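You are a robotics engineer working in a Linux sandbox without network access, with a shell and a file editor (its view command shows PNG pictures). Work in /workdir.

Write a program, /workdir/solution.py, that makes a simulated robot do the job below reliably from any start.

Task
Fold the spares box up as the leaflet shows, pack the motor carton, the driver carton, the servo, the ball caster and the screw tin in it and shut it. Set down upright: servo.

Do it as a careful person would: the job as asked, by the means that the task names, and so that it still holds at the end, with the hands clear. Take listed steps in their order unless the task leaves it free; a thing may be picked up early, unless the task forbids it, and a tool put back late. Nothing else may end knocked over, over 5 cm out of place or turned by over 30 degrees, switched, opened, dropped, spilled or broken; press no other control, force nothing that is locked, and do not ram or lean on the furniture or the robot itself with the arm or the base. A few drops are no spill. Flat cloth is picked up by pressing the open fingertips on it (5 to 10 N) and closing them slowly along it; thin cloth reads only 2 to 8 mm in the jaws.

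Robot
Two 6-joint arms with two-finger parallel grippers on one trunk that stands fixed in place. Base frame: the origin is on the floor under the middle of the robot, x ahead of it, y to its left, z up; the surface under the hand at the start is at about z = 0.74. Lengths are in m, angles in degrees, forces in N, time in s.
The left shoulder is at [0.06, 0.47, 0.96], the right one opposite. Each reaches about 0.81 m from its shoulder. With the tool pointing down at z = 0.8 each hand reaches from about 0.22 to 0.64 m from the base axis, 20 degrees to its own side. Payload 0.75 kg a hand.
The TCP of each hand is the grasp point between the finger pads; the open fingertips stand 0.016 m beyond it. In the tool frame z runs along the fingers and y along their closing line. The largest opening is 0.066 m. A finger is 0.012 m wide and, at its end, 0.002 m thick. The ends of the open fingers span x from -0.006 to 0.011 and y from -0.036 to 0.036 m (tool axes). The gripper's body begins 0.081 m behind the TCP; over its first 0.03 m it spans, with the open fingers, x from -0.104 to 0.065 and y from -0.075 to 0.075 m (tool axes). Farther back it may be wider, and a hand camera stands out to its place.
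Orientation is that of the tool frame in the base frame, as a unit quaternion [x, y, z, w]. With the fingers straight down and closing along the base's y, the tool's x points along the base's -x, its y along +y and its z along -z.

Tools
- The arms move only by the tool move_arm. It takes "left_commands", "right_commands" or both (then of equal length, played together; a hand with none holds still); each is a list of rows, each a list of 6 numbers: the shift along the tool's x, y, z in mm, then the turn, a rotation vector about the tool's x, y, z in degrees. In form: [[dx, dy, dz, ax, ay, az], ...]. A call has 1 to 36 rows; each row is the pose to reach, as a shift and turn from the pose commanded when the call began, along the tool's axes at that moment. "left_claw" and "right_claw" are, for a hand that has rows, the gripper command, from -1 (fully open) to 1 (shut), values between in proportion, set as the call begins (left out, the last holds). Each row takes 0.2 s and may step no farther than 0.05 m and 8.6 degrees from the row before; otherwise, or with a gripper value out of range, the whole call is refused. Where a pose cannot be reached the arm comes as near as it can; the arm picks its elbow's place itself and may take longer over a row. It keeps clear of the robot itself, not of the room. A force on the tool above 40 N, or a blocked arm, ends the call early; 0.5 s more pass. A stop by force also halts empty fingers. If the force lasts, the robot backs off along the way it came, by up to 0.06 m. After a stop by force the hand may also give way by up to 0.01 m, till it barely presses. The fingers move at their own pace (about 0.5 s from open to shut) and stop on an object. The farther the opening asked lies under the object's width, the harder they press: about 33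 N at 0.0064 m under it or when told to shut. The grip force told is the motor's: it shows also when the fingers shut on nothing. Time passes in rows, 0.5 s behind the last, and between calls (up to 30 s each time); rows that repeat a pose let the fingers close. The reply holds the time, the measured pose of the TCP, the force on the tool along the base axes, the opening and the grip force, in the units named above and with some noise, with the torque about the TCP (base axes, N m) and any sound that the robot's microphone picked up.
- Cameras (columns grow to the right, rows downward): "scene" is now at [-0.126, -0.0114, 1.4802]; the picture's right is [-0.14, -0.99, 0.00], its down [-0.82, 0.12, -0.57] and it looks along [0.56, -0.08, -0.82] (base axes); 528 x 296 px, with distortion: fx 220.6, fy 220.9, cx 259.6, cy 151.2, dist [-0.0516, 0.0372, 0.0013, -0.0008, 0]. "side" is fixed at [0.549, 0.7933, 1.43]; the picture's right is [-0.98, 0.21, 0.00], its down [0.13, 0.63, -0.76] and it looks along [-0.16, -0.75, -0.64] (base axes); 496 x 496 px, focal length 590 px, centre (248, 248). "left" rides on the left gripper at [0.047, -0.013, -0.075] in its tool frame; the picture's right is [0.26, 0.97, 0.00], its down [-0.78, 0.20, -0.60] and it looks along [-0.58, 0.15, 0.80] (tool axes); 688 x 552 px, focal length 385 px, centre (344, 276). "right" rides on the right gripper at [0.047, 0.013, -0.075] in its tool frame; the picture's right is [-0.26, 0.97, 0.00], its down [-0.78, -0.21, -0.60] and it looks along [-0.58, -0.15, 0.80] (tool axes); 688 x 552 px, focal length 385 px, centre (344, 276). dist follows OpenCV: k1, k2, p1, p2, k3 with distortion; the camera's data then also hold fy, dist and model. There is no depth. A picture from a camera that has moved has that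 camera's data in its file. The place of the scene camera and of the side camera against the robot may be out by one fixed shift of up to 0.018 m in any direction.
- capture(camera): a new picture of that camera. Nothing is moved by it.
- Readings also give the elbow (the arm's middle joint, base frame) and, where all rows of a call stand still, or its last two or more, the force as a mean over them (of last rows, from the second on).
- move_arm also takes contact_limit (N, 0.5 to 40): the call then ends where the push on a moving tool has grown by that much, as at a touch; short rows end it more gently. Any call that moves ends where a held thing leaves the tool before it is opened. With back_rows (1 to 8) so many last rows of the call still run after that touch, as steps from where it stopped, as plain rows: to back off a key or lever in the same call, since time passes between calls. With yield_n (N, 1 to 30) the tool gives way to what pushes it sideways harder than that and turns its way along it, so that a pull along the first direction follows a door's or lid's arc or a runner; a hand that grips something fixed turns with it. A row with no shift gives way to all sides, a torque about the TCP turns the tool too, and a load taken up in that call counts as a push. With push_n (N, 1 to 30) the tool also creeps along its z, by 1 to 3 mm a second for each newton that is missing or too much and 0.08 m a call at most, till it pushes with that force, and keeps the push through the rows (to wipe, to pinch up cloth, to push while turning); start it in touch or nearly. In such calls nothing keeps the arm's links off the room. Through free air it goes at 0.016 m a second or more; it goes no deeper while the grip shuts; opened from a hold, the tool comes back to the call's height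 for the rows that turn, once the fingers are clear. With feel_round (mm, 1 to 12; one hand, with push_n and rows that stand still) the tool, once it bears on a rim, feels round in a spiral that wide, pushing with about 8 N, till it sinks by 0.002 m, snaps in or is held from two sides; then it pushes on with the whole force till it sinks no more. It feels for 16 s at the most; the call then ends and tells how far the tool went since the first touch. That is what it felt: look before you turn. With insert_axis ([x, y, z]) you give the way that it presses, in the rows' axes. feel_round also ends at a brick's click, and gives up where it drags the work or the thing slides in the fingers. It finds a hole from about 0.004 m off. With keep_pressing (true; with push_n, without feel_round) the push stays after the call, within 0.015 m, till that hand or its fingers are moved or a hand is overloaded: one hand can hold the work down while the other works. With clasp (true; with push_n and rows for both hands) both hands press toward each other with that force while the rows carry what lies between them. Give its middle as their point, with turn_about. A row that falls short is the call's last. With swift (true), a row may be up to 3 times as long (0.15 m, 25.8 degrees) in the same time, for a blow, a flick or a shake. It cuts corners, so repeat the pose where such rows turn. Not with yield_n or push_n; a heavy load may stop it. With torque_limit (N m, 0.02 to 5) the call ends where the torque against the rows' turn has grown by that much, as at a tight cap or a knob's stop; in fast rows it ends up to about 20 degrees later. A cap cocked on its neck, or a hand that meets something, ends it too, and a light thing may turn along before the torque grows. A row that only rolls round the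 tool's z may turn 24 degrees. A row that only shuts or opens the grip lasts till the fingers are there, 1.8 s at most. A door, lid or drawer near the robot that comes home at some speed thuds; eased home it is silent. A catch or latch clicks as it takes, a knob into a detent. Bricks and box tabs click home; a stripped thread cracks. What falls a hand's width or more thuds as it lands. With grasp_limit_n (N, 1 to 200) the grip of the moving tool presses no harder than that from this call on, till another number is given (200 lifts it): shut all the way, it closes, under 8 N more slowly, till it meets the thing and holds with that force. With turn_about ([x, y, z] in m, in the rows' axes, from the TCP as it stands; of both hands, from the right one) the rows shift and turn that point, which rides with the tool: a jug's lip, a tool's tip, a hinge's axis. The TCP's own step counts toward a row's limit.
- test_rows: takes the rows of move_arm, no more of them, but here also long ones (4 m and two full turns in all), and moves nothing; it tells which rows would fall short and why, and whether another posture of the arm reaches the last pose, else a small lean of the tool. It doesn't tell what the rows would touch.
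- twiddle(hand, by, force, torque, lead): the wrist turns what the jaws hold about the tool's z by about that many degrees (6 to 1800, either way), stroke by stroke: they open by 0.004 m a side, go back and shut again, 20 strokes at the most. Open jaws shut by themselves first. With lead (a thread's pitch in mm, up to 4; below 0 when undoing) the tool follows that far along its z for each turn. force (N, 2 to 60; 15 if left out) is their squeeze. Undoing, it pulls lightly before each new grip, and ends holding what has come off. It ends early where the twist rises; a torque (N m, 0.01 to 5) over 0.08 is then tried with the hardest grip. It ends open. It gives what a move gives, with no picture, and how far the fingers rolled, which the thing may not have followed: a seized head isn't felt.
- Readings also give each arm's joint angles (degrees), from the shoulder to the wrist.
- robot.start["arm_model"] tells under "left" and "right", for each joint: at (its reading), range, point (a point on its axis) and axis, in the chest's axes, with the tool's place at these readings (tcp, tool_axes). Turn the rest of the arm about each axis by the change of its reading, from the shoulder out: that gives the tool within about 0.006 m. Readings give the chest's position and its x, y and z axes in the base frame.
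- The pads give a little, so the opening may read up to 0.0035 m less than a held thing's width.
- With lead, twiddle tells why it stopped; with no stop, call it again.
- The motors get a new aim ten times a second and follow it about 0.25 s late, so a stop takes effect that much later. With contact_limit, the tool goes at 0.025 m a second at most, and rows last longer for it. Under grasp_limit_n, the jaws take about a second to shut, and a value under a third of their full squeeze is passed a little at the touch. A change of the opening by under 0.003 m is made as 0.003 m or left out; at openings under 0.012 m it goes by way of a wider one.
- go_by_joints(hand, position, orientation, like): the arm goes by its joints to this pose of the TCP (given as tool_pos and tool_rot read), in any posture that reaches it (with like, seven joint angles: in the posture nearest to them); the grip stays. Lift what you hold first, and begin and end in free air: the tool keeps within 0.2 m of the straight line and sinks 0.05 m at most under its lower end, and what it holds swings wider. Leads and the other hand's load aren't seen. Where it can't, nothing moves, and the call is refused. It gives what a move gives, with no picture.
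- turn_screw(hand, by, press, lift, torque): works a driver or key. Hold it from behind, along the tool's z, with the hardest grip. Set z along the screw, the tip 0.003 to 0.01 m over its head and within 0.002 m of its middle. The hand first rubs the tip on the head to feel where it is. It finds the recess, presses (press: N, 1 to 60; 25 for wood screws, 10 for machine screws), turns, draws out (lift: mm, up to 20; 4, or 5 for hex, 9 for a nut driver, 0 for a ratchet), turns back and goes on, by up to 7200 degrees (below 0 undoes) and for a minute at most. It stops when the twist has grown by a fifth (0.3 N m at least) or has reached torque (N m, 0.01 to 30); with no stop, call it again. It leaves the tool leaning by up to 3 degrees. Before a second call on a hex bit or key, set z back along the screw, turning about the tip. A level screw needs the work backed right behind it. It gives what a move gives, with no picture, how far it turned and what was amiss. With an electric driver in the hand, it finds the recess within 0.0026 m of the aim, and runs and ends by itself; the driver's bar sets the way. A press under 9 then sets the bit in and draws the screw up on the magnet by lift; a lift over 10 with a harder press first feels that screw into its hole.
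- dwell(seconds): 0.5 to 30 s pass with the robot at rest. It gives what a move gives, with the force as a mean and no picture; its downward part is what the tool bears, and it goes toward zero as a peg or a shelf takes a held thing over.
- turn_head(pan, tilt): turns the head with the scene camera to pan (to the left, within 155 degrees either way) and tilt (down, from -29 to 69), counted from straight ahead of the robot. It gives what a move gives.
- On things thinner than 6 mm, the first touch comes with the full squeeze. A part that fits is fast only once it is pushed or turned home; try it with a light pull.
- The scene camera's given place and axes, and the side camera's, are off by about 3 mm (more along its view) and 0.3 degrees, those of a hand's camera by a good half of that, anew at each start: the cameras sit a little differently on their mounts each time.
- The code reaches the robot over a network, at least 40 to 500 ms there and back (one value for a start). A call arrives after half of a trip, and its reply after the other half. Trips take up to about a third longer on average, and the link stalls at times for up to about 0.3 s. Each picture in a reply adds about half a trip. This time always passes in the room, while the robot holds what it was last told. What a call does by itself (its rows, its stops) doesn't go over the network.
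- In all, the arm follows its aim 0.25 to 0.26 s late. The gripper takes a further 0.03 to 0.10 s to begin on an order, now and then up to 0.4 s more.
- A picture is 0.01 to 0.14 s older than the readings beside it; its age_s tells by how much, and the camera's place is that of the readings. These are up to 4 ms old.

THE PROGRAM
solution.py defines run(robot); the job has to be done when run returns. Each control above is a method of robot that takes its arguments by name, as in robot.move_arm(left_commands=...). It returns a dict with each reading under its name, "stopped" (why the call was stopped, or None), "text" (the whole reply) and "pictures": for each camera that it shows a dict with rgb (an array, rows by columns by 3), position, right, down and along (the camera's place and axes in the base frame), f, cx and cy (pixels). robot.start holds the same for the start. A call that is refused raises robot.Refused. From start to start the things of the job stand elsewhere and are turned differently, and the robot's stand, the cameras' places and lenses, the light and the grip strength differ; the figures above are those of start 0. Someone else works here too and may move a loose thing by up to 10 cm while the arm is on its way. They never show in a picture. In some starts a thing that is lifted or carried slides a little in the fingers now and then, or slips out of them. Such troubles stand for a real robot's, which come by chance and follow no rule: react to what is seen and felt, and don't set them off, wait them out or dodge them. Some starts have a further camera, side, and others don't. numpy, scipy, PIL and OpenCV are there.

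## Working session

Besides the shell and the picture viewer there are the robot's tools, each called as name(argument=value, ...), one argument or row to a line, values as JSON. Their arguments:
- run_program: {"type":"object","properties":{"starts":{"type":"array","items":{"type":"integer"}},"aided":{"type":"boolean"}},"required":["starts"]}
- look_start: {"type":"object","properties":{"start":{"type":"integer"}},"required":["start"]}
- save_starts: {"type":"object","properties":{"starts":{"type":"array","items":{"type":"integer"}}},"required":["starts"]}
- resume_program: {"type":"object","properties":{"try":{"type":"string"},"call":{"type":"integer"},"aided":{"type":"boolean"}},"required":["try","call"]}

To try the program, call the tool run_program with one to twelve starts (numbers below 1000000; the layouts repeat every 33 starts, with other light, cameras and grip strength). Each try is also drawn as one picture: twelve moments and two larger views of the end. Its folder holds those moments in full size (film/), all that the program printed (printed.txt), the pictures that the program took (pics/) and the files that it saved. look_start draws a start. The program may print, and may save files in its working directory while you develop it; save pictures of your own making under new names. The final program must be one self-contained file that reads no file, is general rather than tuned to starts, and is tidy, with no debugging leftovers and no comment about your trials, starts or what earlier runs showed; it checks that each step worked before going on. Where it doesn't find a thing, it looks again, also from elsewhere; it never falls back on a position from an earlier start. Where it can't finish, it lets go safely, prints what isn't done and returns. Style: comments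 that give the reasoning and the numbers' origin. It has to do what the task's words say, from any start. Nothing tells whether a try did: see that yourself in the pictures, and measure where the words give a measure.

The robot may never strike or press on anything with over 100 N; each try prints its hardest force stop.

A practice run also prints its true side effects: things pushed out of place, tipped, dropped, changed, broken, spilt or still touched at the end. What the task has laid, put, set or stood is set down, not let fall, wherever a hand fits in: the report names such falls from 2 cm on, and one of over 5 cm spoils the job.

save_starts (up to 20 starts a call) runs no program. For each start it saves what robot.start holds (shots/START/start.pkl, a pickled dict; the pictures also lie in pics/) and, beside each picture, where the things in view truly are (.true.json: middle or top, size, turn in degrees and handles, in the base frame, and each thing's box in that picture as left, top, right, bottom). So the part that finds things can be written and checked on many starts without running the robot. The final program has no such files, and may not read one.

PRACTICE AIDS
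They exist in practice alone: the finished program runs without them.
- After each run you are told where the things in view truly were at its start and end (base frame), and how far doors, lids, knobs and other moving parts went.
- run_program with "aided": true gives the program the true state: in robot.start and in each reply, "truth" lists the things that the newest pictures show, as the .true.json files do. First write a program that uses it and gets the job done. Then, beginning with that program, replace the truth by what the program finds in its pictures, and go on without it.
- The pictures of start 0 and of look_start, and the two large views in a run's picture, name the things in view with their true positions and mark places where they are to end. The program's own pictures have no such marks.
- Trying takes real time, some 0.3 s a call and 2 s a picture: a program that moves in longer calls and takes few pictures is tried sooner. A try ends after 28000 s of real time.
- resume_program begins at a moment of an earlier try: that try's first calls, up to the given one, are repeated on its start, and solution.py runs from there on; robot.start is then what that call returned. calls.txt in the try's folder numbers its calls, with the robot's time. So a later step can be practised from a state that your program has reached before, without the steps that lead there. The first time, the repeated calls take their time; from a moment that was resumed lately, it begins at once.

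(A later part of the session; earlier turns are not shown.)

```bash
cd /workdir; cat src/d_see.py src/e_watch.py
```

```text
# ---------------------------------------------------------------- seeing the card

class View:
    """One picture and the true pose of its camera. Colours are in units of the table's."""

    def __init__(self, picture, camera, spread=(0.001, 0.15 * DEG)):
        self.camera = camera
        self.spread = np.repeat(spread, 3)      # how far that pose may be out
        self.focal = np.array([picture["f"], picture.get("fy", picture["f"])])
        self.centre = np.array([picture["cx"], picture["cy"]]) - 0.5
        self.dist = picture.get("dist", [0] * 5)
        rgb = cv2.GaussianBlur(picture["rgb"].astype(np.float32), (0, 0), 0.7) + 5
        # Whatever the light, log(red / blue) is 0.45 to 0.75 on the table and 0.45 less on card.
        tint = np.log(rgb[..., 0] / rgb[..., 2])
        wood = (abs(tint - 0.6) < 0.25) & (rgb[..., 1] > 55)
        self.rgb = rgb / (np.median(rgb[wood], 0) if wood.any() else np.float32([125, 95, 70]))
        self.shape = tint.shape

    def project(self, P, camera=None):
        Q = apply(inv(self.camera if camera is None else camera), P)
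        x, y = np.moveaxis(np.clip(Q[..., :2] / np.maximum(Q[..., 2:], 0.01), -8, 8), -1, 0)
        k1, k2, p1, p2, k3 = self.dist
        r = np.minimum(x * x + y * y, 2.5)      # the polynomial only holds inside the picture
        g = 1 + r * (k1 + r * (k2 + r * k3))
        return np.stack([x * g + 2 * p1 * x * y + p2 * (r + 2 * x * x),
                         y * g + 2 * p2 * x * y + p1 * (r + 2 * y * y)], -1) * self.focal + self.centre

    def colours(self, pixels):
        """Colours at these pixels; black outside the picture."""
        return cv2.remap(self.rgb, pixels.astype(np.float32), None, cv2.INTER_LINEAR,
                         borderValue=(0.01,) * 3)

    def cover(self, polygons, camera=None):
        mask = np.zeros(self.shape, np.uint8)
        for P in polygons:
            cv2.fillPoly(mask, [np.round(self.project(P, camera) * 8).astype(np.int32)], 1, shift=3)
        return mask


def is_wood(c):
    return (abs(np.log(c[..., 2] / c[..., 0])) < 0.17) & (c[..., 1] > 0.4)


def is_card(c):
    return (abs(np.log(c[..., 2] / c[..., 0]) - 0.47) < 0.22) & (c[..., 1] > 0.85)


def faces(box, angles):
    """Both faces of every panel as polygons in the base frame."""
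    frames = fold(angles)
    return [apply(box, apply(frames[name], [(u, v, z) for u, v in PANELS[name][3]]) / 1000)
            for name in PANELS for z in (0, CARD)]


def edge_points(step=4):
    """Points along every panel's outline: its panel, place, way along and way out."""
    rows = []
    for k, (_, _, _, outline) in enumerate(PANELS.values()):
        A = np.array(outline, float)
        B = np.roll(A, -1, 0)
        sense = np.sign(np.sum(A[:, 0] * B[:, 1] - A[:, 1] * B[:, 0]))
        for a, b in zip(A, B):
            length = np.linalg.norm(b - a)
            if length > 6:
                t = (b - a) / length
                rows += [[k, *(a + t * s), 0, *t, 0, sense * t[1], -sense * t[0], 0]
                         for s in np.linspace(2.5, length - 2.5, max(2, int(length / step)))]
    rows = np.array(rows)
    return rows[:, 0].astype(int), rows[:, 1:4], rows[:, 4:7], rows[:, 7:]


EDGES = edge_points()


def placed(box, angles, panel, P):
    """Points of the flat blank (mm), each on the panel of that number, in the base frame."""
    F = np.array(list(fold(angles).values()))[panel]
    return apply(box, (np.einsum("nij,nj->ni", F[:, :3, :3], P) + F[:, :3, 3]) / 1000)


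def skyline(view, box, angles):
    """The edge points that stand against the background: panel, point, pixel and normal."""
    panel, P, along, out = EDGES
    low, high, ahead, beyond = (placed(box, angles, panel, P + d) for d in (0, CARD * Z, along, out))
    inside = np.sum((high - low) * (view.camera[:3, 3] - low), 1, keepdims=True) > 0    # which face shows
    low, high, ahead, beyond = map(view.project, (low, high, ahead, beyond))
    t = ahead - low
    normal = t[:, ::-1] * (1, -1) / (np.linalg.norm(t, axis=1, keepdims=True) + 1e-9)
    normal *= np.sign(np.sum(normal * (beyond - low), 1, keepdims=True))
    # The cut edge is mostly brown, so the white ends close to the face that shows.
    hidden = inside == (np.sum(normal * (high - low), 1, keepdims=True) > 0)
    height = 0.5 + np.where(inside, 1, -1) * np.where(hidden, 0.35, 0.12)
    pixel = low + height * (high - low)
    mask = view.cover(faces(box, angles))
    keep = np.all((pixel > 6) & (pixel < np.array(view.shape[::-1]) - 7), 1)
    for d in (2.5, 5):
        col, row = np.round(np.where(keep[:, None], pixel + d * normal, 0)).astype(int).T
        keep &= mask[row, col] == 0
    return panel[keep], (P + height * CARD * Z)[keep], pixel[keep], normal[keep]


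def find_edges(view, pixel, normal, reach):
    """How far along each normal (pixels) card gives way to table; NaN where it does not."""
    s = np.arange(-np.ceil(reach.max()) - 3, np.ceil(reach.max()) + 3.1, 0.5)
    c = view.colours(pixel[:, None] + normal[:, None] * s[:, None])
    # Blue less red is zero on the table, in shadow too, and mixes linearly across an edge.
    pale = c[..., 2] - c[..., 0]
    drop = (pale[:, 4:-8] - pale[:, 8:-4]) * (is_card(c[:, :-12]) & is_wood(c[:, 12:]))
    s = s[6:-6]
    best = np.argmax(drop * (abs(s) <= reach[:, None]) / (1 + (s / reach[:, None]) ** 2), 1)
    near = np.clip(best[:, None] + np.arange(-3, 4), 0, len(s) - 1)
    rows = np.arange(len(best))[:, None]
    slope = np.maximum(pale[:, 4:-8] - pale[:, 8:-4], 0)[rows, near] ** 2
    offset = np.sum(slope * s[near], 1) / (slope.sum(1) + 1e-9) + 0.23   # the shaded cut eats into the white
    return np.where((drop[rows[:, 0], best] > 0.08) & (abs(s[best]) <= reach), offset, np.nan)


def fit(views, box, angles, spread, loose):
    """Move the box, its `loose` creases and the cameras till the outline lies on the card's edges.

    `spread` (m, radians) and `loose` (degrees for each crease) say how far these may be out.
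    Returns the box, the angles, the share of the seen edges that fit, and the covariance.
    """
    names, cameras = list(loose), [v.camera for v in views]
    scale = np.concatenate([[spread[0], spread[0], spread[1]], list(loose.values()),
                            *(v.spread for v in views)])

    def unpack(x):
        y = x * scale
        bent = {**angles, **{n: angles[n] + d for n, d in zip(names, y[3:])}}
        return (box @ twist([y[0], y[1], 0, 0, 0, y[2]]), bent,
                [c @ twist(t) for c, t in zip(cameras, y[3 + len(names):].reshape(-1, 6))])

    x, n = np.zeros(len(scale)), len(scale)
    for doubt in (2.5, 1.5, 0.9, 0.5, 0.25, 0.12, 0.06, 0.03, 0):
        B, A, C = unpack(x)
        nudged = [unpack(x + 0.01 * e) for e in np.eye(n)]
        rows, misses, widths = [np.zeros((0, n))], [[]], [[]]
        for k, view in enumerate(views):
            view.camera = C[k]
            panel, P, pixel, normal = skyline(view, B, A)
            if len(P):
                J = np.stack([np.sum((view.project(placed(b, a, panel, P), c[k]) - pixel) * normal, 1)
                              for b, a, c in nudged], 1) / 0.01
                reach = np.clip(doubt * np.linalg.norm(J, axis=1), 3, 50)
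                miss = find_edges(view, pixel, normal, reach)
                seen = np.isfinite(miss)
                rows.append(J[seen]), misses.append(miss[seen]), widths.append(reach[seen] / 4)
        J, miss, width = np.vstack(rows), np.concatenate(misses), np.concatenate(widths)
        step = np.zeros(n)
        for _ in range(4):
            # Cauchy weights; neighbouring points err alike, so each counts as if 2 pixels sure.
            w = 1 / (1 + ((miss - J @ step) / width) ** 2) / np.maximum(2, width) ** 2
            H = J.T @ (J * w[:, None]) + np.eye(n)
            step = np.linalg.solve(H, J.T @ (w * miss) - x)
        x += step
    B, A, C = unpack(x)
    for view, camera in zip(views, C):
        view.camera = camera
    return B, A, int(np.sum(abs(miss - J @ step) < 1.2)), np.linalg.inv(H) * np.outer(scale, scale)


CELL = 0.004            # the table as a grid: rows run along x, columns along y
GRID = np.stack(np.meshgrid(np.arange(0.05, 0.85, CELL), np.arange(-0.55, 0.75, CELL), [TABLE],
                            indexing="ij"), -1)[:, :, 0]


def cells(P):
    return (np.asarray(P)[..., 1::-1] - GRID[0, 0, 1::-1]) / CELL


def cast(P, eye):
    """Where the rays from the eye through these points meet the table."""
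    return eye + (P - eye) * (eye[2] - TABLE) / np.maximum(eye[2] - P[..., 2:], 0.02)


def grid_cover(polygons):
    mask = np.zeros(GRID.shape[:2], np.uint8)
    for P in polygons:
        cv2.fillPoly(mask, [np.round(cells(P) * 8).astype(np.int32)], 1, shift=3)
    return mask


def search(view, box, angles, reach, turns, brown=1):
    """Slide the box's shape over the table to where it is card within and table round about."""
    c = view.colours(view.project(GRID))
    wood, card = np.float32(is_wood(c)), np.float32(is_card(c) * brown)
    n, found = int(reach / CELL), []
    wood, card = (np.pad(a, n) for a in (wood, card))
    for a in turns:
        B = box @ pose(turn(UP, a * DEG))
        shape = grid_cover([cast(P, view.camera[:3, 3]) for P in faces(B, angles)])
        ring = cv2.dilate(shape, np.ones((7, 7))) - shape
        band = shape - cv2.erode(shape, np.ones((7, 7)))
        score = (cv2.matchTemplate(wood, np.float32(ring) - shape, cv2.TM_CCORR)
                 + cv2.matchTemplate(card, np.float32(band) - 0.7 * np.float32(ring), cv2.TM_CCORR))
        i, j = np.unravel_index(score.argmax(), score.shape)
        found.append((score.max() / (ring.sum() + band.sum()), shifted(B, np.r_[i - n, j - n, 0] * CELL)))
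    return max(found, key=lambda f: f[0])


# ---------------------------------------------------------------- knowing where things are

# Views for the calibration: place on the blank, distance, lean back and aside, roll. They
# were picked by covariance analysis to leave about 0.6 mm at the fingertips during the work.
POSTURES = ((0, 0.3, 10, 0, 50), (0.04, 0.35, 10, -25, 100), (0.08, 0.3, 60, -25, 100),
            (0, 0.35, 45, -45, -50), (0.08, 0.35, 10, -45, 0), (0, 0.25, 60, 0, -150),
            (0.08, 0.3, 10, 25, -100), (0, 0.3, -10, 25, -50), (0.08, 0.3, -10, 45, 50),
            (0.08, 0.25, 10, 45, 150), (0.08, 0.35, 30, 25, 50))
ITEM_HEIGHT = 0.032      # of the tallest loose thing, which may stand anywhere
FLAT = dict.fromkeys(CREASES, 0.0)
# Corners of the gripper's slide and of its two cameras (tool frame), from the hand's pictures.
HULL = np.array([(x, y, z) for xs, ys, zs in (((-35, 0, 35), range(-78, 79, 26), (-112, -75)),
                                              ((-120, -88, -55), (-22, 0, 22), (-150, -95)),
                                              ((65,), (-28, 28), (-100, -78)))
                 for x in xs for y in ys for z in zs]) / 1000


PLATFORM = np.where(GRID[..., 0] < 0.19, 0.1, 0)      # the robot's own, beside the table


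def hand_points(T, width=OPEN):
    """Points on the hand's outside. The fingers widen by 0.026 m over their 0.076 m."""
    fingers = [(x + k * flare, side * (width / 2 + y * (0.002 + k * 0.026)), 0.016 - k * 0.076)
               for side in (-1, 1) for k in (0, 0.15, 0.3, 0.5, 0.75, 1)
               for x, flare in ((0, -0.034), (0.01, 0.018)) for y in (0, 1)]
    return apply(T, np.vstack([fingers, HULL]))


def lookup(grid, P):
    col, row = np.round(cells(P)).astype(int).T
    return grid[np.clip(row, 0, grid.shape[0] - 1), np.clip(col, 0, grid.shape[1] - 1)]


def stated(picture):
    axes = np.stack([picture[k] for k in ("right", "down", "along")], 1)
    return pose(Rot.from_matrix(axes).as_matrix(), picture["position"])


def on_table(x, y, degrees):
    return pose(turn(UP, degrees * DEG), (x, y, TABLE))


class Watcher(Body):
    """Calibrates the arms on the flat blank, then keeps track of the box and its creases."""

    def __init__(self, robot):
        super().__init__(robot)
        self.head_error = np.zeros(6)
        self.box, self.angles = on_table(0.42, 0.12, 0), dict(FLAT)
        # Heights over the table. Till it is seen, the leaflet is taken to be as near as can be.
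        self.ground = np.maximum(np.clip(2 * (GRID[..., 0] - 0.53), 0, 0.3), PLATFORM)

    def picture(self, name):
        return self.robot.capture(camera=name)["pictures"][name]

    def view(self, name):
        if name == "scene":
            picture = self.picture(name)
            self.head = stated(picture)
            return View(picture, self.head @ twist(self.head_error), (0.0005, 0.02 * DEG))
        # Shut fingers would hide much; the wrist settles while they open.
        self.grip(name, OPEN, grasp_limit_n=200)
        arm = self.arms[name]
        view = View(self.picture(name), arm.camera(arm.q))
        fingers = hand_points(arm.now, arm.width)[:-len(HULL)].reshape(2, -1, 3)
        for finger in fingers:
            outline = cv2.convexHull(view.project(finger).round().astype(np.int32))
            cv2.fillConvexPoly(view.rgb, outline, (0.01,) * 3)
        return view

    def reaches(self, hand, T, bent=14):
        """Whether T is well within reach, with the wrist `bent` enough to turn every way."""
        arm = self.arms[hand]
        q, miss = arm.solve(T, arm.posture(T))
        spare = np.ptp(arm.limits, axis=1) / 2 - abs(q - arm.limits.mean(1))
        return miss < 0.001 and q[4] >= bent * DEG and np.all(spare > np.radians([4, 2, 10, 4, 4, 4]))

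    def heights(self, least=ITEM_HEIGHT):
        """How high things stand over each cell, with 0.016 m to spare round the box."""
        card = np.zeros(self.ground.shape, np.float32)
        for P in faces(self.box, self.angles):
            card = np.maximum(card, grid_cover([P]) * np.float32(P[:, 2].max() - TABLE))
        return np.maximum(np.maximum(self.ground, least), cv2.dilate(card, np.ones((9, 9))))

    def room(self, T, heights, width=OPEN):
        P = hand_points(T, width)
        return np.min(P[:, 2] - TABLE - lookup(heights, P))

    def travel(self, hand, T, depth=2):
        """Go by the joints; where that would swing the hand into something, by a point above."""
        arm, heights = self.arms[hand], self.heights()
        way = [arm.actual(q) for q in np.linspace(arm.q, arm.solve(T, arm.posture(T))[0], 13)]
        room = [self.room(W, heights) for W in way]
        worst = int(np.argmin(room))
        if depth and room[worst] < min(0.03, room[0] - 0.004, room[-1] - 0.004):
            inward = unit((arm.shoulder - way[worst][:3, 3]) * (1, 1, 0))
            for k in np.arange(0.04, 0.2, 0.02):
                via = shifted(way[worst], k * (UP + 0.5 * inward))
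                if self.room(via, heights) > 0.05 and self.reaches(hand, via, 0):
                    self.travel(hand, via, depth - 1)
                    return self.travel(hand, T, depth - 1)
        self.jump(hand, T)

    def viewpoint(self, hand, target, distance, back=0, aside=0, roll=0):
        """Tool pose from which the hand's camera sees the target, clear of the fingers.

        The hand leans `back` towards its shoulder and `aside`, and further back if it must.
        """
        arm = self.arms[hand]
        out, heights = unit((target - arm.shoulder) * (1, 1, 0)), self.heights()
        across = np.cross(UP, out)
        for more, farther in sorted(product(range(0, 48, 8), (0, 0.04, 0.08)), key=lambda c: c[0] + 200 * c[1]):
            along = np.tan(min(back + more, 65) * DEG) * out + np.tan(aside * DEG) * across - UP
            R = tool_axes(along, across) @ turn(Z, roll * DEG)
            sight = (distance + farther) * unit([-0.42, 0.11 * arm.side, 0.9])
            T = pose(R, target - R @ (arm.mount[:3, 3] + sight))
            if self.room(T, heights) > 0.035 and self.reaches(hand, T, 0):
                return T

    def above(self, T, way=UP, least=0.0):
        """The pose moved that way till the hand is clear of everything."""
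        heights = self.heights()
        for k in np.arange(least, 0.2, 0.01):
            if self.room(shifted(T, k * way), heights) > 0.02:
                break
        return shifted(T, k * way)

    def rise(self, hand):
        T = self.above(self.arms[hand].now)
        if apart(T, self.arms[hand].now)[0] > 0.005:
            self.follow({hand: [T]}, hold=0, relax=False)

    def away(self, hand):
        """Take the arm out of the other's way and out of the head camera's view of the work."""
        side = self.arms[hand].side
        T = pose(tool_axes([0.1, 0, -1], V), [0.33, 0.5 * side, 1.02])
        if apart(T, self.arms[hand].now)[0] > 0.03:
            self.rise(hand)
            self.travel(hand, T)

    def find_blank(self):
        for pan, tilt in ((5, 55), (20, 50), (-10, 60)):
            self.take(self.robot.turn_head(pan=pan, tilt=tilt))
            view = self.view("scene")
            score, box = search(view, on_table(0.42, 0.12, 0), FLAT, 0.3, range(-60, 61, 3))
            if score > 0.55:
                self.box = fit([view], box, FLAT, (0.006, 2 * DEG), {})[0]
                return view
        raise GiveUp("the flat blank is not to be seen")

    def sighting(self, name, view):
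        """The camera's pose against the flat blank, and the matrix that weighs its error."""
        view.spread = np.repeat([0.012, 2.5 * DEG], 3)
        _, _, count, cov = fit([view], self.box, FLAT, (1e-6, 1e-6), {})
        if count < 70:
            return []
        weight = np.linalg.inv(np.linalg.cholesky(cov[3:, 3:] / 4 + np.diag(np.repeat([2e-4, 4e-4], 3) ** 2)))
        return [(name, self.head if name == "scene" else self.arms[name].q, inv(self.box) @ view.camera, weight)]

    def adjust(self, sightings, box):
        """The errors of arms and head, and the blank's place, that explain all sightings."""
        spread = np.r_[Arm.SPREAD, Arm.SPREAD, [0.009] * 3, [0.3 * DEG] * 3, 0.03, 0.03, 0.1]
        own = {"left": np.arange(20), "right": np.arange(20, 40), "scene": np.arange(40, 46)}

        def place(e):
            return box @ twist([*e[46:48], 0, 0, 0, e[48]])

        def miss(x, name, reading, seen, weight):
            e = x * spread
            camera = reading @ twist(e[own[name]]) if name == "scene" else self.arms[name].camera(reading, e[own[name]])
            E = inv(place(e) @ seen) @ camera
            return weight @ np.r_[E[:3, 3], rotvec(E)]

        x, nudge = np.zeros(len(spread)), 1e-4 * np.eye(len(spread))
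        for k in range(5):
            misses = np.array([miss(x, *s) for s in sightings])
            H, g = np.eye(len(x)), x.copy()
            for s, r in zip(sightings, misses):
                J = np.zeros((6, len(x)))
                for i in (*own[s[0]], 46, 47, 48):
                    J[:, i] = (miss(x + nudge[i], *s) - r) / 1e-4
                w = 1 if k < 2 else 1 / (1 + r @ r / 36)    # once it is near, outliers count less
                H, g = H + w * J.T @ J, g + w * J.T @ r
            x -= np.linalg.solve(H, g)
        e = x * spread
        self.box, self.head_error = place(e), e[own["scene"]]
        for hand in HANDS:
            self.arms[hand].errors = e[own[hand]]
        return misses

    def calibrate(self):
        """Show the flat blank to each hand's camera in postures as varied as the work's."""
        for hand in HANDS:
            self.grip(hand, OPEN)
            self.away(hand)
        for _ in range(3):
            first = self.find_blank()
            box, sightings = self.box, self.sighting("scene", first)
            for hand in HANDS:
                arm = self.arms[hand]
                for k, (v, distance, back, aside, roll) in enumerate(POSTURES):
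                    target = apply(self.box, [0, 0.02 + v * arm.side, 0])
                    T = self.viewpoint(hand, target, distance, back, aside * arm.side, roll * arm.side)
                    if T is None:
                        continue
                    self.travel(hand, T)
                    view = self.view(hand)
                    reach = 0.08 if k == 0 else 0.024
                    found = search(view, self.box, FLAT, reach, np.linspace(-125, 125, 11) * reach)[1]
                    view.camera = self.box @ inv(found) @ view.camera
                    sightings += self.sighting(hand, view)
                    if k % 3 == 0:
                        misses = self.adjust(sightings, box)
                self.away(hand)
            misses = self.adjust(sightings, box)
            self.report(sightings, misses)
            before = self.box
            view = self.find_blank()
            names = [s[0] for s, m in zip(sightings, misses) if np.linalg.norm(m) < 8]
            # If someone has shifted the blank meanwhile, the sightings do not belong together.
            if apart(before, self.box)[0] < 0.003 and min(map(names.count, HANDS)) >= 5:
                return self.survey(view, first=True)
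        raise GiveUp("the hands' cameras do not agree about the blank")

    def hidden(self, view):
        """The cells of the table that the box hides in this view."""
        return grid_cover([cast(P, view.camera[:3, 3]) for P in faces(self.box, self.angles)])

    def survey(self, view, first=False):
        """Map what is bare of the brown table and of the grey bench to its right."""
        c, x = view.colours(view.project(GRID)), GRID[..., 0]
        blank = cv2.dilate(self.hidden(view), np.ones((5, 5))) > 0
        wood = (is_wood(c) & (c[..., 1] > 0.7) | blank) & (x > 0.24)
        seam = int(np.argmax(wood[(x[:, 0] > 0.27) & (x[:, 0] < 0.78)].mean(0) > 0.4))
        grey = np.median(c[(x[:, 0] > 0.27) & (x[:, 0] < 0.78), max(seam - 10, 0):max(seam - 2, 1)], (0, 1))
        bench = np.all(abs(np.log(c / grey)) < 0.14, -1)
        bench[:, seam:] = False
        self.seam, self.plain = GRID[0, seam, 1], wood | bench
        self.plain[:, seam - 2:seam + 2] = self.plain[:, seam - 3, None] & self.plain[:, seam + 2, None]
        if first:
            # The leaflets face the robot and lean back by 29 degrees, so they rise with the distance.
            tall = cv2.morphologyEx(np.uint8(~self.plain & (x > 0.5)), cv2.MORPH_OPEN, np.ones((25, 25)))
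            foot = np.float32(np.where(tall.any(0), x[tall.argmax(0), 0], 9))[None]
            foot[foot > cv2.erode(foot, np.ones((1, 25))) + 0.014] = 9     # slanting edges are only perspective
            rise = np.clip(1.9 * (x + 0.008 - cv2.erode(foot, np.ones((1, 3)))), 0, 0.3)
            self.ground = np.maximum(rise, PLATFORM)
            # Only where the table is known to be brown does white mean card.
            self.brown = cv2.erode(cv2.morphologyEx(np.uint8(wood), cv2.MORPH_CLOSE, np.ones((21, 21))),
                                   np.ones((3, 3))) * (rise == 0)
            self.last_seen = c

    def evidence(self, view):
        """For each pixel, +1 for card before the brown table and -1 for the bare table."""
        rims = cv2.findContours(np.uint8(self.brown), cv2.RETR_EXTERNAL, cv2.CHAIN_APPROX_NONE)[0]
        known = view.cover([GRID[r[:, 0, 1], r[:, 0, 0]] for r in rims])
        tint = np.log(view.rgb[..., 2] / view.rgb[..., 0])      # 0.32 where they mix half and half
        valid = (tint > -0.17) & (tint < 0.75) & (view.rgb[..., 1] > np.interp(tint, [0.1, 0.3], [0.4, 0.85]))
        return np.clip((tint - 0.32) / 0.15, -1, known) * valid

    def look(self, ranges={}, far=False, close=True):
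        """Measure the box, and the creases that may lie anywhere in their `ranges`.

        The head's camera looks across the box and the left hand's along it. The `far` side
        wall rises along both lines of sight, unless the hand goes right over it.
        """
        views = []
        if close:
            self.rise("left")
            target = apply(self.box, [0.05 * far, 0.03, 0.02])
            self.travel("left", self.viewpoint("left", target, 0.42, 12, -10, 40 + 30 * far))
            views.append(self.view("left"))
        views.append(self.view("scene"))
        box, angles = self.track(views, ranges)
        shape = self.evidence(views[-1])[views[-1].cover(faces(box, angles)) > 0]
        if np.mean(shape < -0.5) > 0.15 or np.mean(shape > 0.5) < 0.15:
            raise Upset("the box does not look as it should")
        self.box, self.angles = box, angles
        self.last_seen = views[-1].colours(views[-1].project(GRID))

    def track(self, views, ranges):
        signs, cameras = [self.evidence(v) for v in views], [v.camera for v in views]

        def agreement(box, angles):
            shape = faces(box, angles)
            covered = sum(np.sum(e * v.cover(shape)) for e, v in zip(signs, views))
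            # Where the pictures cannot tell, the expected angle wins.
            return covered - 3 * sum(abs(angles[n] - self.angles[n]) for n in ranges)

        def fitted(box, angles, doubt):
            for view, camera in zip(views, cameras):
                view.camera = camera
            loose = {n: doubt if n in ranges else 0.7 for n in CREASES if n in ranges or abs(angles[n]) > 3}
            return fit(views, box, angles, (0.005, 1.5 * DEG), loose)[:2]

        def refine(box):
            # Most of the outline does not depend on the doubtful creases, so the box comes first.
            box, angles = fitted(box, self.angles, 10)
            for name in list(ranges) * 2:
                angles = max([{**angles, name: a} for a in [np.clip(angles[name], *ranges[name]),
                                                            *np.arange(*ranges[name], 4.0)]],
                             key=lambda a: agreement(box, a))
            found = fitted(box, angles, 3)
            return agreement(*found), found

        score, best = refine(self.box)
        slid = search(views[-1], self.box, best[1], 0.14, range(-36, 37, 3), self.brown)[1]
        gap, turned = apart(slid, best[0])
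        if gap > 0.008 or turned > 3 * DEG:
            best = max((score, best), refine(slid), key=lambda found: found[0])[1]
        # A crease that was bent right over comes to rest more repeatably than it can be seen.
        angles = {n: best[1][n] if n in ranges and (a < 60 or abs(best[1][n] - a) > 10) else a
                  for n, a in self.angles.items()}
        return fitted(best[0], angles, 0.7)[0], angles

    def has_moved(self):
        """Whether table shows where the last look had card: someone has shifted the box."""
        view = self.view("scene")
        bare = is_card(self.last_seen) & is_wood(view.colours(view.project(GRID))) & (self.hidden(view) > 0)
        return bare.sum() > 40
```

```bash
cd /workdir; cat src/f_fold.py
```

```text
# ---------------------------------------------------------------- folding

def lean(du=0.0, dv=0.0):
    """Direction of the fingers when the hand leans over towards +u and +v (degrees)."""
    return -unit([np.tan(du * DEG), np.tan(dv * DEG), 1])


def about(T, point, axis, angle):
    R = turn(unit(axis), angle * DEG)
    return pose(R, point - R @ point) @ T


def rest(bent):
    """Angle to which a crease springs back after it was bent that far (measured on this card)."""
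    return 0.55 * bent - 4


def fingertip(side, width):
    """End of one finger's pad in the tool frame."""
    return TIP + (0, side * width / 2, 0)


class Folder(Watcher):
    """The steps that turn the blank into a box. self.box is its pose, self.angles its creases."""

    def at(self, p, along, closing, tip=TIP):
        """Tool pose that puts `tip` on the point p (mm); all directions in the box frame."""
        R = self.box[:3, :3] @ tool_axes(along, closing)
        return pose(R, apply(self.box, np.divide(p, 1000)) - R @ tip)

    def where(self, hand, tip=TIP):
        return apply(inv(self.box) @ self.arms[hand].now, tip) * 1000

    def spot(self, panel, point, angle=None):
        """A point of the flat blank where it is now, or with that panel folded to `angle`."""
        angles = self.angles if angle is None else {**self.angles, panel: angle}
        return apply(fold(angles)[panel], point)

    def come(self, hand, T, width, way=UP, check=True):
        """Cross over above everything, see that the box is still there, and come straight to T."""
        self.rise(hand)
        self.travel(hand, self.above(T, way, 0.04))
        if check and self.has_moved():
            raise Upset("the box has been moved")
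        self.follow({hand: [T]}, claws={hand: width}, free=True, grasp_limit_n=200)

    def pin(self, hand, point, along, closing, force=10, width=0):
        """Hold the card down on the table with the shut fingers."""
        self.come(hand, self.at([*point, 14], along, closing), width)
        self.follow({hand: [self.at([*point, 6], along, closing)]}, push={hand: -UP * force})

    def drag(self, places):
        """Press the open fingertips on the flat blank's middle and lead it through these poses."""
        hand, arm = "left", self.arms["left"]
        out = apply(self.box, [0, 0.035, 0]) - arm.shoulder
        out = self.box[:3, :3].T @ unit(out * (1, 1, 0))
        for back in (0, 15, 30, 45):
            T = self.at([0, 35 if self.angles['side', FAR] < 45 else 15, CARD], np.tan(back * DEG) * out - Z, np.cross(Z, out))
            poses = [B @ inv(self.box) @ T for B in places]
            if all(self.reaches(hand, shifted(P, UP * 0.04)) for P in [T, *poses]):
                break
        self.come(hand, shifted(T, UP * 0.01), OPEN)
        self.follow({hand: [T]}, step=0.004, push={hand: -UP * 7})
        self.follow({hand: poses}, step=0.015, push={hand: -UP * 7}, hold=2, onward=True)
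        short = (poses[-1] - arm.now)[:3, 3] * (1, 1, 0)        # the table's friction holds it back
        self.follow({hand: [shifted(poses[-1], np.clip(short, -0.015, 0.015))]}, onward=True, push={hand: -UP * 7})
        self.box = places[-1]

    def pinch(self, crease, out, length, closing, roll=44):
        """Bend a short panel up from flat: one finger holds its parent down, the other
        presses on its edge, and the hand rolls about the first."""
        hand = "left"
        arm, side = self.arms[hand], np.sign(closing @ out)
        width = min(OPEN, (length + 13) / 1000)
        slant = 2.8 / (length + 10)     # the outer finger reaches down beside the card
        inside = np.r_[crease, CARD] - 8 * out
        T = self.at(inside, -Z - slant * out, closing, fingertip(-side, width))
        self.come(hand, shifted(T, UP * 0.011), width)
        self.settle(hand, shifted(T, UP * 0.007))
        self.follow({hand: [T]}, step=0.004, push={hand: -UP * 4})
        self.note("down %s %s" % (self.where(hand, fingertip(-side, width)).round(1), self.where(hand, fingertip(side, width)).round(1)))
        self.grip(hand, 0, rows=6, grasp_limit_n=5)
        self.note("shut %s %s" % (self.where(hand, fingertip(-side, arm.width)).round(1), self.where(hand, fingertip(side, arm.width)).round(1)))
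        self.follow({hand: [T]}, step=0.004, push={hand: -UP * 14})
        self.grip(hand, 0, grasp_limit_n=8)
        pivot, axis = apply(arm.now, fingertip(-side, arm.width)), self.box[:3, :3] @ np.cross(out, Z)
        turns = [about(arm.now, pivot, axis, a) for a in np.r_[np.arange(1, 8), np.linspace(8, roll, 8)]]
        self.follow({hand: turns}, step=0.004, push={hand: -UP * 14})
        self.note("pinched", hand)
        self.follow({hand: [shifted(arm.now, UP * 0.004)]}, hold=0)
        self.follow({hand: [shifted(arm.now, UP * 0.008)]}, claws={hand: OPEN}, grasp_limit_n=200)
        self.rise(hand)

    def roll(self, hand, crease, axis, angles, step=0.004, **extra):
        """Turn the hand, from its last aim, about a crease that lies on the table."""
        T, point = self.arms[hand].goal, apply(self.box, np.r_[crease, CARD / 2] / 1000)
        return self.follow({hand: [about(T, point, self.box[:3, :3] @ axis, a) for a in angles]},
                           step=step, onward=True, **extra)

    def tip_side(self, s):
        """Take the raised rear ear by its edges and tip the side wall up with it."""
        hand = "left"
        arm, start = self.arms[hand], self.angles["side", s]
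        middle = self.spot(("ear", s, REAR), [115.5 * s, 98.5, CARD / 2])
        T = self.at([*middle[:2], 4.5], -Z, U)
        self.come(hand, shifted(T, UP * 0.011), 0.058)
        self.settle(hand, T)
        # A wall that is already partly up may stand up between the closing jaws. They stop
        # short of clamping it, which would swing the whole blank round by the ear's angle.
        self.grip(hand, 0.013, rows=4)
        self.note("ear grip", hand)
        start, roll = (start, 54) if arm.width > 0.025 else (70, 40)
        self.roll(hand, (91.5 * s, 0), -s * V, np.linspace(0, roll, 10)[1:], push={hand: -UP * 3})
        self.take(self.robot.dwell(seconds=20 if start > 10 else 1))
        self.note("tipped", hand)
        # It is led back to where it rests; all the way if the wall has got between the jaws.
        back = min(0.45 * (start + roll) + 3, roll) if arm.width > 0.02 else roll
        self.roll(hand, (91.5 * s, 0), s * V, np.linspace(0, back, 5)[1:], step=0.008)
        self.grip(hand, 0.056)
        self.follow({hand: [shifted(arm.now, -arm.now[:3, 2] * 0.06)]})
        return rest(start + roll)

    def crease_side(self, s, place, roll=47):
        """Close the jaws on the side wall, which stands it up, and lay it over far beyond that."""
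        hand = "left"
        edge = self.spot(("side", s), [137.5 * s, 0, 0])[0]
        middle = s * max(91.5, abs(edge) + 7 - 33)
        T = self.at([middle, 0, CARD], -Z, U)
        self.come(hand, shifted(T, UP * 0.011), OPEN)
        self.follow({hand: [T]}, step=0.004, push={hand: -UP * 3})
        self.grip(hand, 0, rows=5)
        self.note("clamped", hand)
        self.carry(hand, place)
        self.roll(hand, (middle, 0), -s * V, np.linspace(0, roll, 10)[1:], push={hand: -UP * 5})
        self.note("over", hand)
        self.take(self.robot.dwell(seconds=30))
        self.note("held", hand)
        self.roll(hand, (middle, 0), s * V, np.linspace(0, roll + 3, 8)[1:], step=0.008)
        self.grip(hand, 0.04)
        self.rise(hand)

    def haul(self, place):
        """Take a standing side wall between the pads, which squares the box to them, and slide it."""
        goal = on_table(*place)
        for hand, s, du in product(HANDS, (FAR, NEAR), (0, 30, 55)):
            wall = fold(self.angles)["side", s]
            side = self.arms[hand].side
            T = self.at(apply(wall, [112 * s, 20 * side, CARD / 2]),
                        -s * wall[:3, 0] - np.tan(du * DEG) * side * V, side * -s * wall[:3, 2])
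            if self.angles["side", s] > 65 and all(self.reaches(hand, B @ inv(self.box) @ shifted(T, UP * z))
                                                   for B in (self.box, goal) for z in (0, 0.06)):
                self.come(hand, T, 0.036)
                self.grip(hand, 0)
                self.carry(hand, place)
                self.grip(hand, 0.024)
                return True
        return False

    def hold_ear(self, s, e, side, angle):
        """Tool pose with that ear between the pads; the wrist has the ear's whole turn before it."""
        frame = fold({("side", s): side, ("ear", s, e): angle})["ear", s, e]
        return self.at(apply(frame, [117.5 * s, 111.5 * e, CARD / 2]), -s * frame[:3, 0], -e * frame[:3, 2])

    def crease_ear(self, s, e, to=142):
        """Clamp the ear of a standing side wall and turn it in with the wrist, well past its place."""
        hand, side, start = "left", self.angles["side", s], self.angles["ear", s, e]
        self.come(hand, self.hold_ear(s, e, side, start), 0.03, check=False)
        self.grip(hand, 0)
        self.note("ear clamp", hand)
        self.follow({hand: [self.hold_ear(s, e, np.interp(a, [start, start + 40], [side, 87]), a)
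                            for a in np.linspace(start, to, 22)]}, step=0.008)
        self.take(self.robot.dwell(seconds=20))
        self.note("ear over", hand)
        self.follow({hand: [self.hold_ear(s, e, np.interp(a, [80, to], [side, 87]), a)
                            for a in np.linspace(to, 80, 9)]}, step=0.01)
        self.grip(hand, 0.024)
        self.rise(hand)

    def set_crease(self, e, ear, roll):
        """Hold the box by an ear and tip it over its front or rear edge: the table bends that crease."""
        hand, side = "left", ("side", ear[1])
        self.come(hand, self.hold_ear(*ear[1:], self.angles[side], self.angles[ear]), 0.03)
        self.grip(hand, 0)
        self.follow({hand: [self.hold_ear(*ear[1:], 88, 90)]}, step=0.005)
        self.roll(hand, (0, 76.5 * e), -e * U, np.linspace(0, roll, 12)[1:], step=0.015)
        self.take(self.robot.dwell(seconds=20))
        self.note("tipped", hand)
        self.roll(hand, (0, 76.5 * e), e * U, np.linspace(0, roll, 12)[1:], step=0.02)
        self.grip(hand, 0.024)
        self.rise(hand)

    def hold_side(self, place):
        """Take the near side wall and keep it upright, and the box down at its place."""
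        wall = fold({("side", NEAR): 88.5})["side", NEAR]

        def hold(out=0):
            return self.at(apply(wall, [-106, 28, CARD / 2 - out]), wall[:3, 0] - 0.5 * V, wall[:3, 2])

        self.come("left", hold(4), 0.036)
        self.grip("left", 0)
        self.box = on_table(*place)
        self.follow({"left": [hold()]}, step=0.01)
        self.settle("left", hold())
        self.follow({"left": [hold()]}, push={"left": -UP * 7})

    def roll_front(self):
        """The upper finger turns the inner wall over while the lower one backs the front wall."""
        hand = "right"
        start = [self.angles[n] for n in ("front", "rim", "inner")]

        def upper(angles, tilt, width, reach=35, back=0):
            edge = apply(fold(dict(zip(("front", "rim", "inner"), angles)))["inner"], [-20, -171.7, 0])
            slope = max(110 - tilt, sum(angles))
            reach = np.interp(sum(angles), [50, 90], [28, reach])
            tip = edge + (43.2 - reach) * np.array([0, np.cos(slope * DEG), -np.sin(slope * DEG)]) - back * V
            return self.at(tip, lean(0, -tilt), V, fingertip(1, width))

        self.come(hand, upper(start, 38, 0, back=14), 0, check=False)
        self.follow({hand: [upper(a, 38, 0) for a in (start, (35, 7, 6), (50, 11, 9))]}, step=0.008)
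        self.note("third", hand)
        self.follow({hand: [upper((50, 11, 9), 38, 0.044)]}, onward=True, hold=2, relax=False)
        self.follow({hand: [upper(a, 38, 0.044) for a in ((58, 15, 12), (65, 20, 15))]}, step=0.008, onward=True, claws={hand: 0.044})
        self.note("half", hand)
        push = self.press(hand, [upper(a, t, 0.044) for a, t in (
            ((71, 24, 19), 40), ((77, 28, 23), 42), ((81, 33, 27), 44), ((84, 37, 30), 44), ((86, 42, 36), 34),
            ((87, 48, 42), 25), ((88, 52, 46), 21), ((88, 56, 50), 19))], self.box[:3, :3] @ (0, 2, -1))
        push = self.press(hand, [upper(a, t, 0.034, r) for a, t, r in (
            ((88, 60, 54), 16, 28), ((88, 66, 60), 16, 30), ((88, 72, 66), 16, 32))], push, claws={hand: 0.034})
        push = self.press(hand, [upper((88, 72, 66), t, 0.034, 32) for t in (8, 0)], push)
        self.follow({hand: [self.at([-20, -66, 20], -Z, V)]}, claws={hand: 0.026}, onward=True, hold=2)
        self.note("narrow", hand)
        self.press(hand, [self.at([-20, -66, z], -Z, V) for z in (14, 9, 7)], (0, 0, -2))
        self.follow({hand: [self.at([-20, -73, 10], -Z, V)] * 3}, claws={hand: 0}, onward=True, hold=3)
        self.note("squeezed", hand)

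    def lock_tabs(self):
        """The squeezed wall has its tabs over the slots. Held lightly, its inner half is dragged
        down by the pad, which gives nothing to the outer half, and the tabs click in."""
        hand, clicks = "right", self.clicks
        for grip, push in ((3, 9), (4, 13), (6, 17)):
            self.grip(hand, 0.013)
            self.follow({hand: [self.at([-20, -73, 28], -Z, V)]}, step=0.01)
            self.grip(hand, 0, grasp_limit_n=200)
            self.grip(hand, 0, grasp_limit_n=grip)
            self.follow({hand: [self.at([-20, -73, 20], -Z, V)]}, push={hand: -UP * push}, step=0.003,
                        hold=2, onward=True)
            self.note("slid", hand)
            if self.clicks > clicks:
                break
        self.follow({hand: [self.arms[hand].now]}, claws={hand: 0.026}, grasp_limit_n=200, hold=3)
        self.rise(hand)
        return self.clicks > clicks

    def seat_rim(self):
        """Press the rim level, with the fingertips lying across it."""
        hand = "right"
        poses = [self.at([0, -71, z], lean(0, -10), -U) for z in (57, 50, 47, 45, 45, 45)]
        self.come(hand, poses[0], OPEN, check=False)
        self.press(hand, poses[1:], (0, 0, -5), most=24)
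        self.note("pressed", hand)
        self.rise(hand)

    def take_front(self, hand, u=0, width=0.03):
        """Clamp the finished front wall from above."""
        T = self.at([u, -73, 22], -Z, V)
        self.come(hand, T, width)
        self.grip(hand, 0)
        return T

    def carry(self, hand, place):
        """Slide the box, which that hand holds, to a place (x, y, turn) and keep it down there."""
        goal = pose(turn(UP, place[2] * DEG), (*place[:2], TABLE))
        T = goal @ inv(self.box) @ self.arms[hand].goal
        self.follow({hand: [T]}, step=0.02)
        self.settle(hand, T)
        self.box = goal

    def set_back(self, place, roll=88):
        """Tip the tray over its rear edge, so that the table bends the back wall up."""
        hand = "left"
        self.take_front(hand)
        self.carry(hand, place)
        self.roll(hand, (0, 76.5), -U, np.linspace(0, roll, 16)[1:], step=0.02)
        self.take(self.robot.dwell(seconds=20))
        self.note("tipped", hand)
        self.roll(hand, (0, 76.5), U, np.linspace(0, roll, 16)[1:], step=0.025)
        self.grip(hand, 0.04)
        self.rise(hand)

    def hold_wing(self, s, angle, skew=25, back=0.0):
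        frame = fold({**self.angles, ("wing", s): angle})["wing", s]
        along = -frame[:3, :3] @ (np.cos(skew * DEG) * V + np.sin(skew * DEG) * s * U)
        return self.at(apply(frame, [114 * s, 230, CARD / 2]) - back * along, along, s * frame[:3, 2])

    def crease_wing(self, s, to=150, wait=20):
        """Clamp the wing from the lid's free end and turn it in with the wrist."""
        hand, start = "left", max(self.angles["wing", s], 15 * s)
        T = self.hold_wing(s, start)
        self.come(hand, T, 0.04, way=-T[:3, 2], check=False)
        self.grip(hand, 0)
        self.note("wing clamp", hand)
        self.follow({hand: [self.hold_wing(s, a) for a in np.linspace(start, to, 24)]}, step=0.008)
        self.note("wing over", hand)
        self.take(self.robot.dwell(seconds=wait))
        self.follow({hand: [self.hold_wing(s, a) for a in np.linspace(to, 88, 10)]}, step=0.01)
        self.grip(hand, 0.024)
        self.follow({hand: [self.hold_wing(s, 88, back=70)]})

    def hold_flap(self, back, angle, off=0.0):
        frame = fold({"back": back, "flap": angle})["flap"]
        return self.at(apply(frame, [0, 285 + off, CARD / 2]), -frame[:3, 1], -frame[:3, 2])

    def crease_flap(self, to=106):
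        """Clamp the flap from its free edge and turn it over the lid."""
        hand, back = "left", self.angles["back"] + 0.75 * self.angles["lid"]
        T = self.hold_flap(back, 10)
        self.come(hand, T, 0.04, way=-T[:3, 2])
        self.grip(hand, 0)
        self.note("flap clamp", hand)
        self.follow({hand: [self.hold_flap(back, a) for a in np.linspace(10, to, 24)]}, step=0.02)
        self.note("flap over", hand)
        self.take(self.robot.dwell(seconds=20))
        self.follow({hand: [self.hold_flap(back, a) for a in np.linspace(to, 62, 8)]}, step=0.02)
        self.grip(hand, 0.024)
        self.follow({hand: [self.hold_flap(back, 62, 60)]})

    def behind_lid(self, back, lid, off=0.0):
        """The shut fingers against the lid; close to its hinge if that is already creased."""
        frame = fold({"back": back, "lid": lid})["lid"]
        pitch = np.interp(back + lid, [35, 100], [5, 35]) * DEG
        reach = np.interp(lid, [15, 40], [np.interp(back + lid, [50, 100], [232, 205]), 138])
        return self.at(apply(frame, [0, reach, -off]), [0, -np.cos(pitch), -np.sin(pitch)], -Z)

    def span(self, point, lid, way, width, off=0.0):
        """One fingertip on a point, and the other on the lid, that `way` along it from there."""
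        frame = fold({"back": 90, "lid": lid})["lid"]
        _, v, z = apply(inv(frame), point)
        closing = way * unit(point - apply(frame, [0, v + way * np.sqrt((1000 * width) ** 2 - z ** 2), 0]))
        along = np.cross(closing, U)
        return self.at(point - off * along, along, closing, fingertip(way, width))

    def over_hinge(self, lid, off=0.0):
        return self.span(np.array([0, 78.5 + off, 36]), lid, 1, 0.06)

    def over_flap(self, lid, flap, off=0.0):
        return self.span(apply(fold({"back": 90, "lid": lid, "flap": flap})["flap"], [0, 286, 0]), lid, -1, 0.047, off)

    def before_front(self, off=0.0, height=24):
        return self.at([0, -78.5 - off, height], lean(0, -45), -U)

    def lift_lid(self):
        """With the right hand holding the front wall, the left one pushes the back wall upright."""
        back, lid = self.angles["back"], self.angles["lid"]
        T = self.behind_lid(back, lid, 12)
        self.rise("left")
        self.travel("left", shifted(T, UP * 0.05 - T[:3, 2] * 0.1))
        self.follow({"left": [shifted(T, -T[:3, 2] * 0.07), T]}, claws={"left": 0}, free=True)
        self.follow({"left": [self.behind_lid(b, np.interp(b, [back, back + 25], [lid, max(lid, 12)]))
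                              for b in np.linspace(back, 90, 10)]}, step=0.015)
        self.note("up", "left")

    def lower_lid(self):
        """The left hand, astride the hinge, bends the lid over while the right one stops the box."""
        self.grip("right", 0.024)
        self.follow({"right": [shifted(self.arms["right"].now, UP * 0.05)]}, hold=0)
        self.follow({"right": [self.before_front(45, 75), self.before_front(25)]}, claws={"right": 0.06})
        self.follow({"right": [self.before_front(4)]}, step=0.006)
        self.settle("right", self.before_front(3))
        self.note("stop", "right")
        T, start = self.arms["left"].goal, np.clip(self.angles["lid"], 20, 50)
        self.follow({"left": [shifted(T, T[:3, 1] * 0.03)]}, claws={"left": 0.06}, step=0.01)
        self.follow({"left": [self.over_hinge(a, np.interp(a, [15, 50], [12, 0])) for a in np.linspace(start, 54, 8)]},
                    step=0.006, onward=True)
        self.press("left", [self.over_hinge(a) for a in (58, 60)], self.box[:3, :3] @ (0, -1, -2), most=10)
        self.note("lid 60", "left")

    def tuck_flap(self):
        """The right hand, astride the lid's front edge, bends the flap in and leads it down."""
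        hand = "right"
        self.follow({hand: [self.before_front(45, 60), shifted(self.over_flap(60, 30, 30), self.box[:3, 1] * -0.03)]},
                    claws={hand: 0.047})
        self.follow({hand: [self.over_flap(60, 40, 25), self.over_flap(66, 45)]}, step=0.01)
        self.note("taken", hand)
        self.cap("side")
        self.follow({"left": [self.at([0, 78.5, 36], lean(0, 60), V, fingertip(1, 0.06))]}, step=0.01)
        self.note("backing", "left")
        push = self.press(hand, [self.over_flap(68, a) for a in (65, 80, 92, 100, 104)], (0, 0, -2), most=20)
        self.cap("side")
        push = self.press(hand, [self.over_flap(a, 106) for a in (71, 74, 77, 79)], push, most=20)
        self.cap("side")
        self.note("entered", hand)
        self.press(hand, [self.at([0, -22, z], lean(0, -15), V, fingertip(1, OPEN)) for z in (64, 56, 50, 47, 46)],
                   (0, 0, -3), most=14, claws={hand: OPEN})
        self.note("home", hand)
        self.follow({"left": [shifted(self.arms["left"].now, self.box[:3, :3] @ (0, 0.02, 0.02))]})
        self.rise(hand)
```

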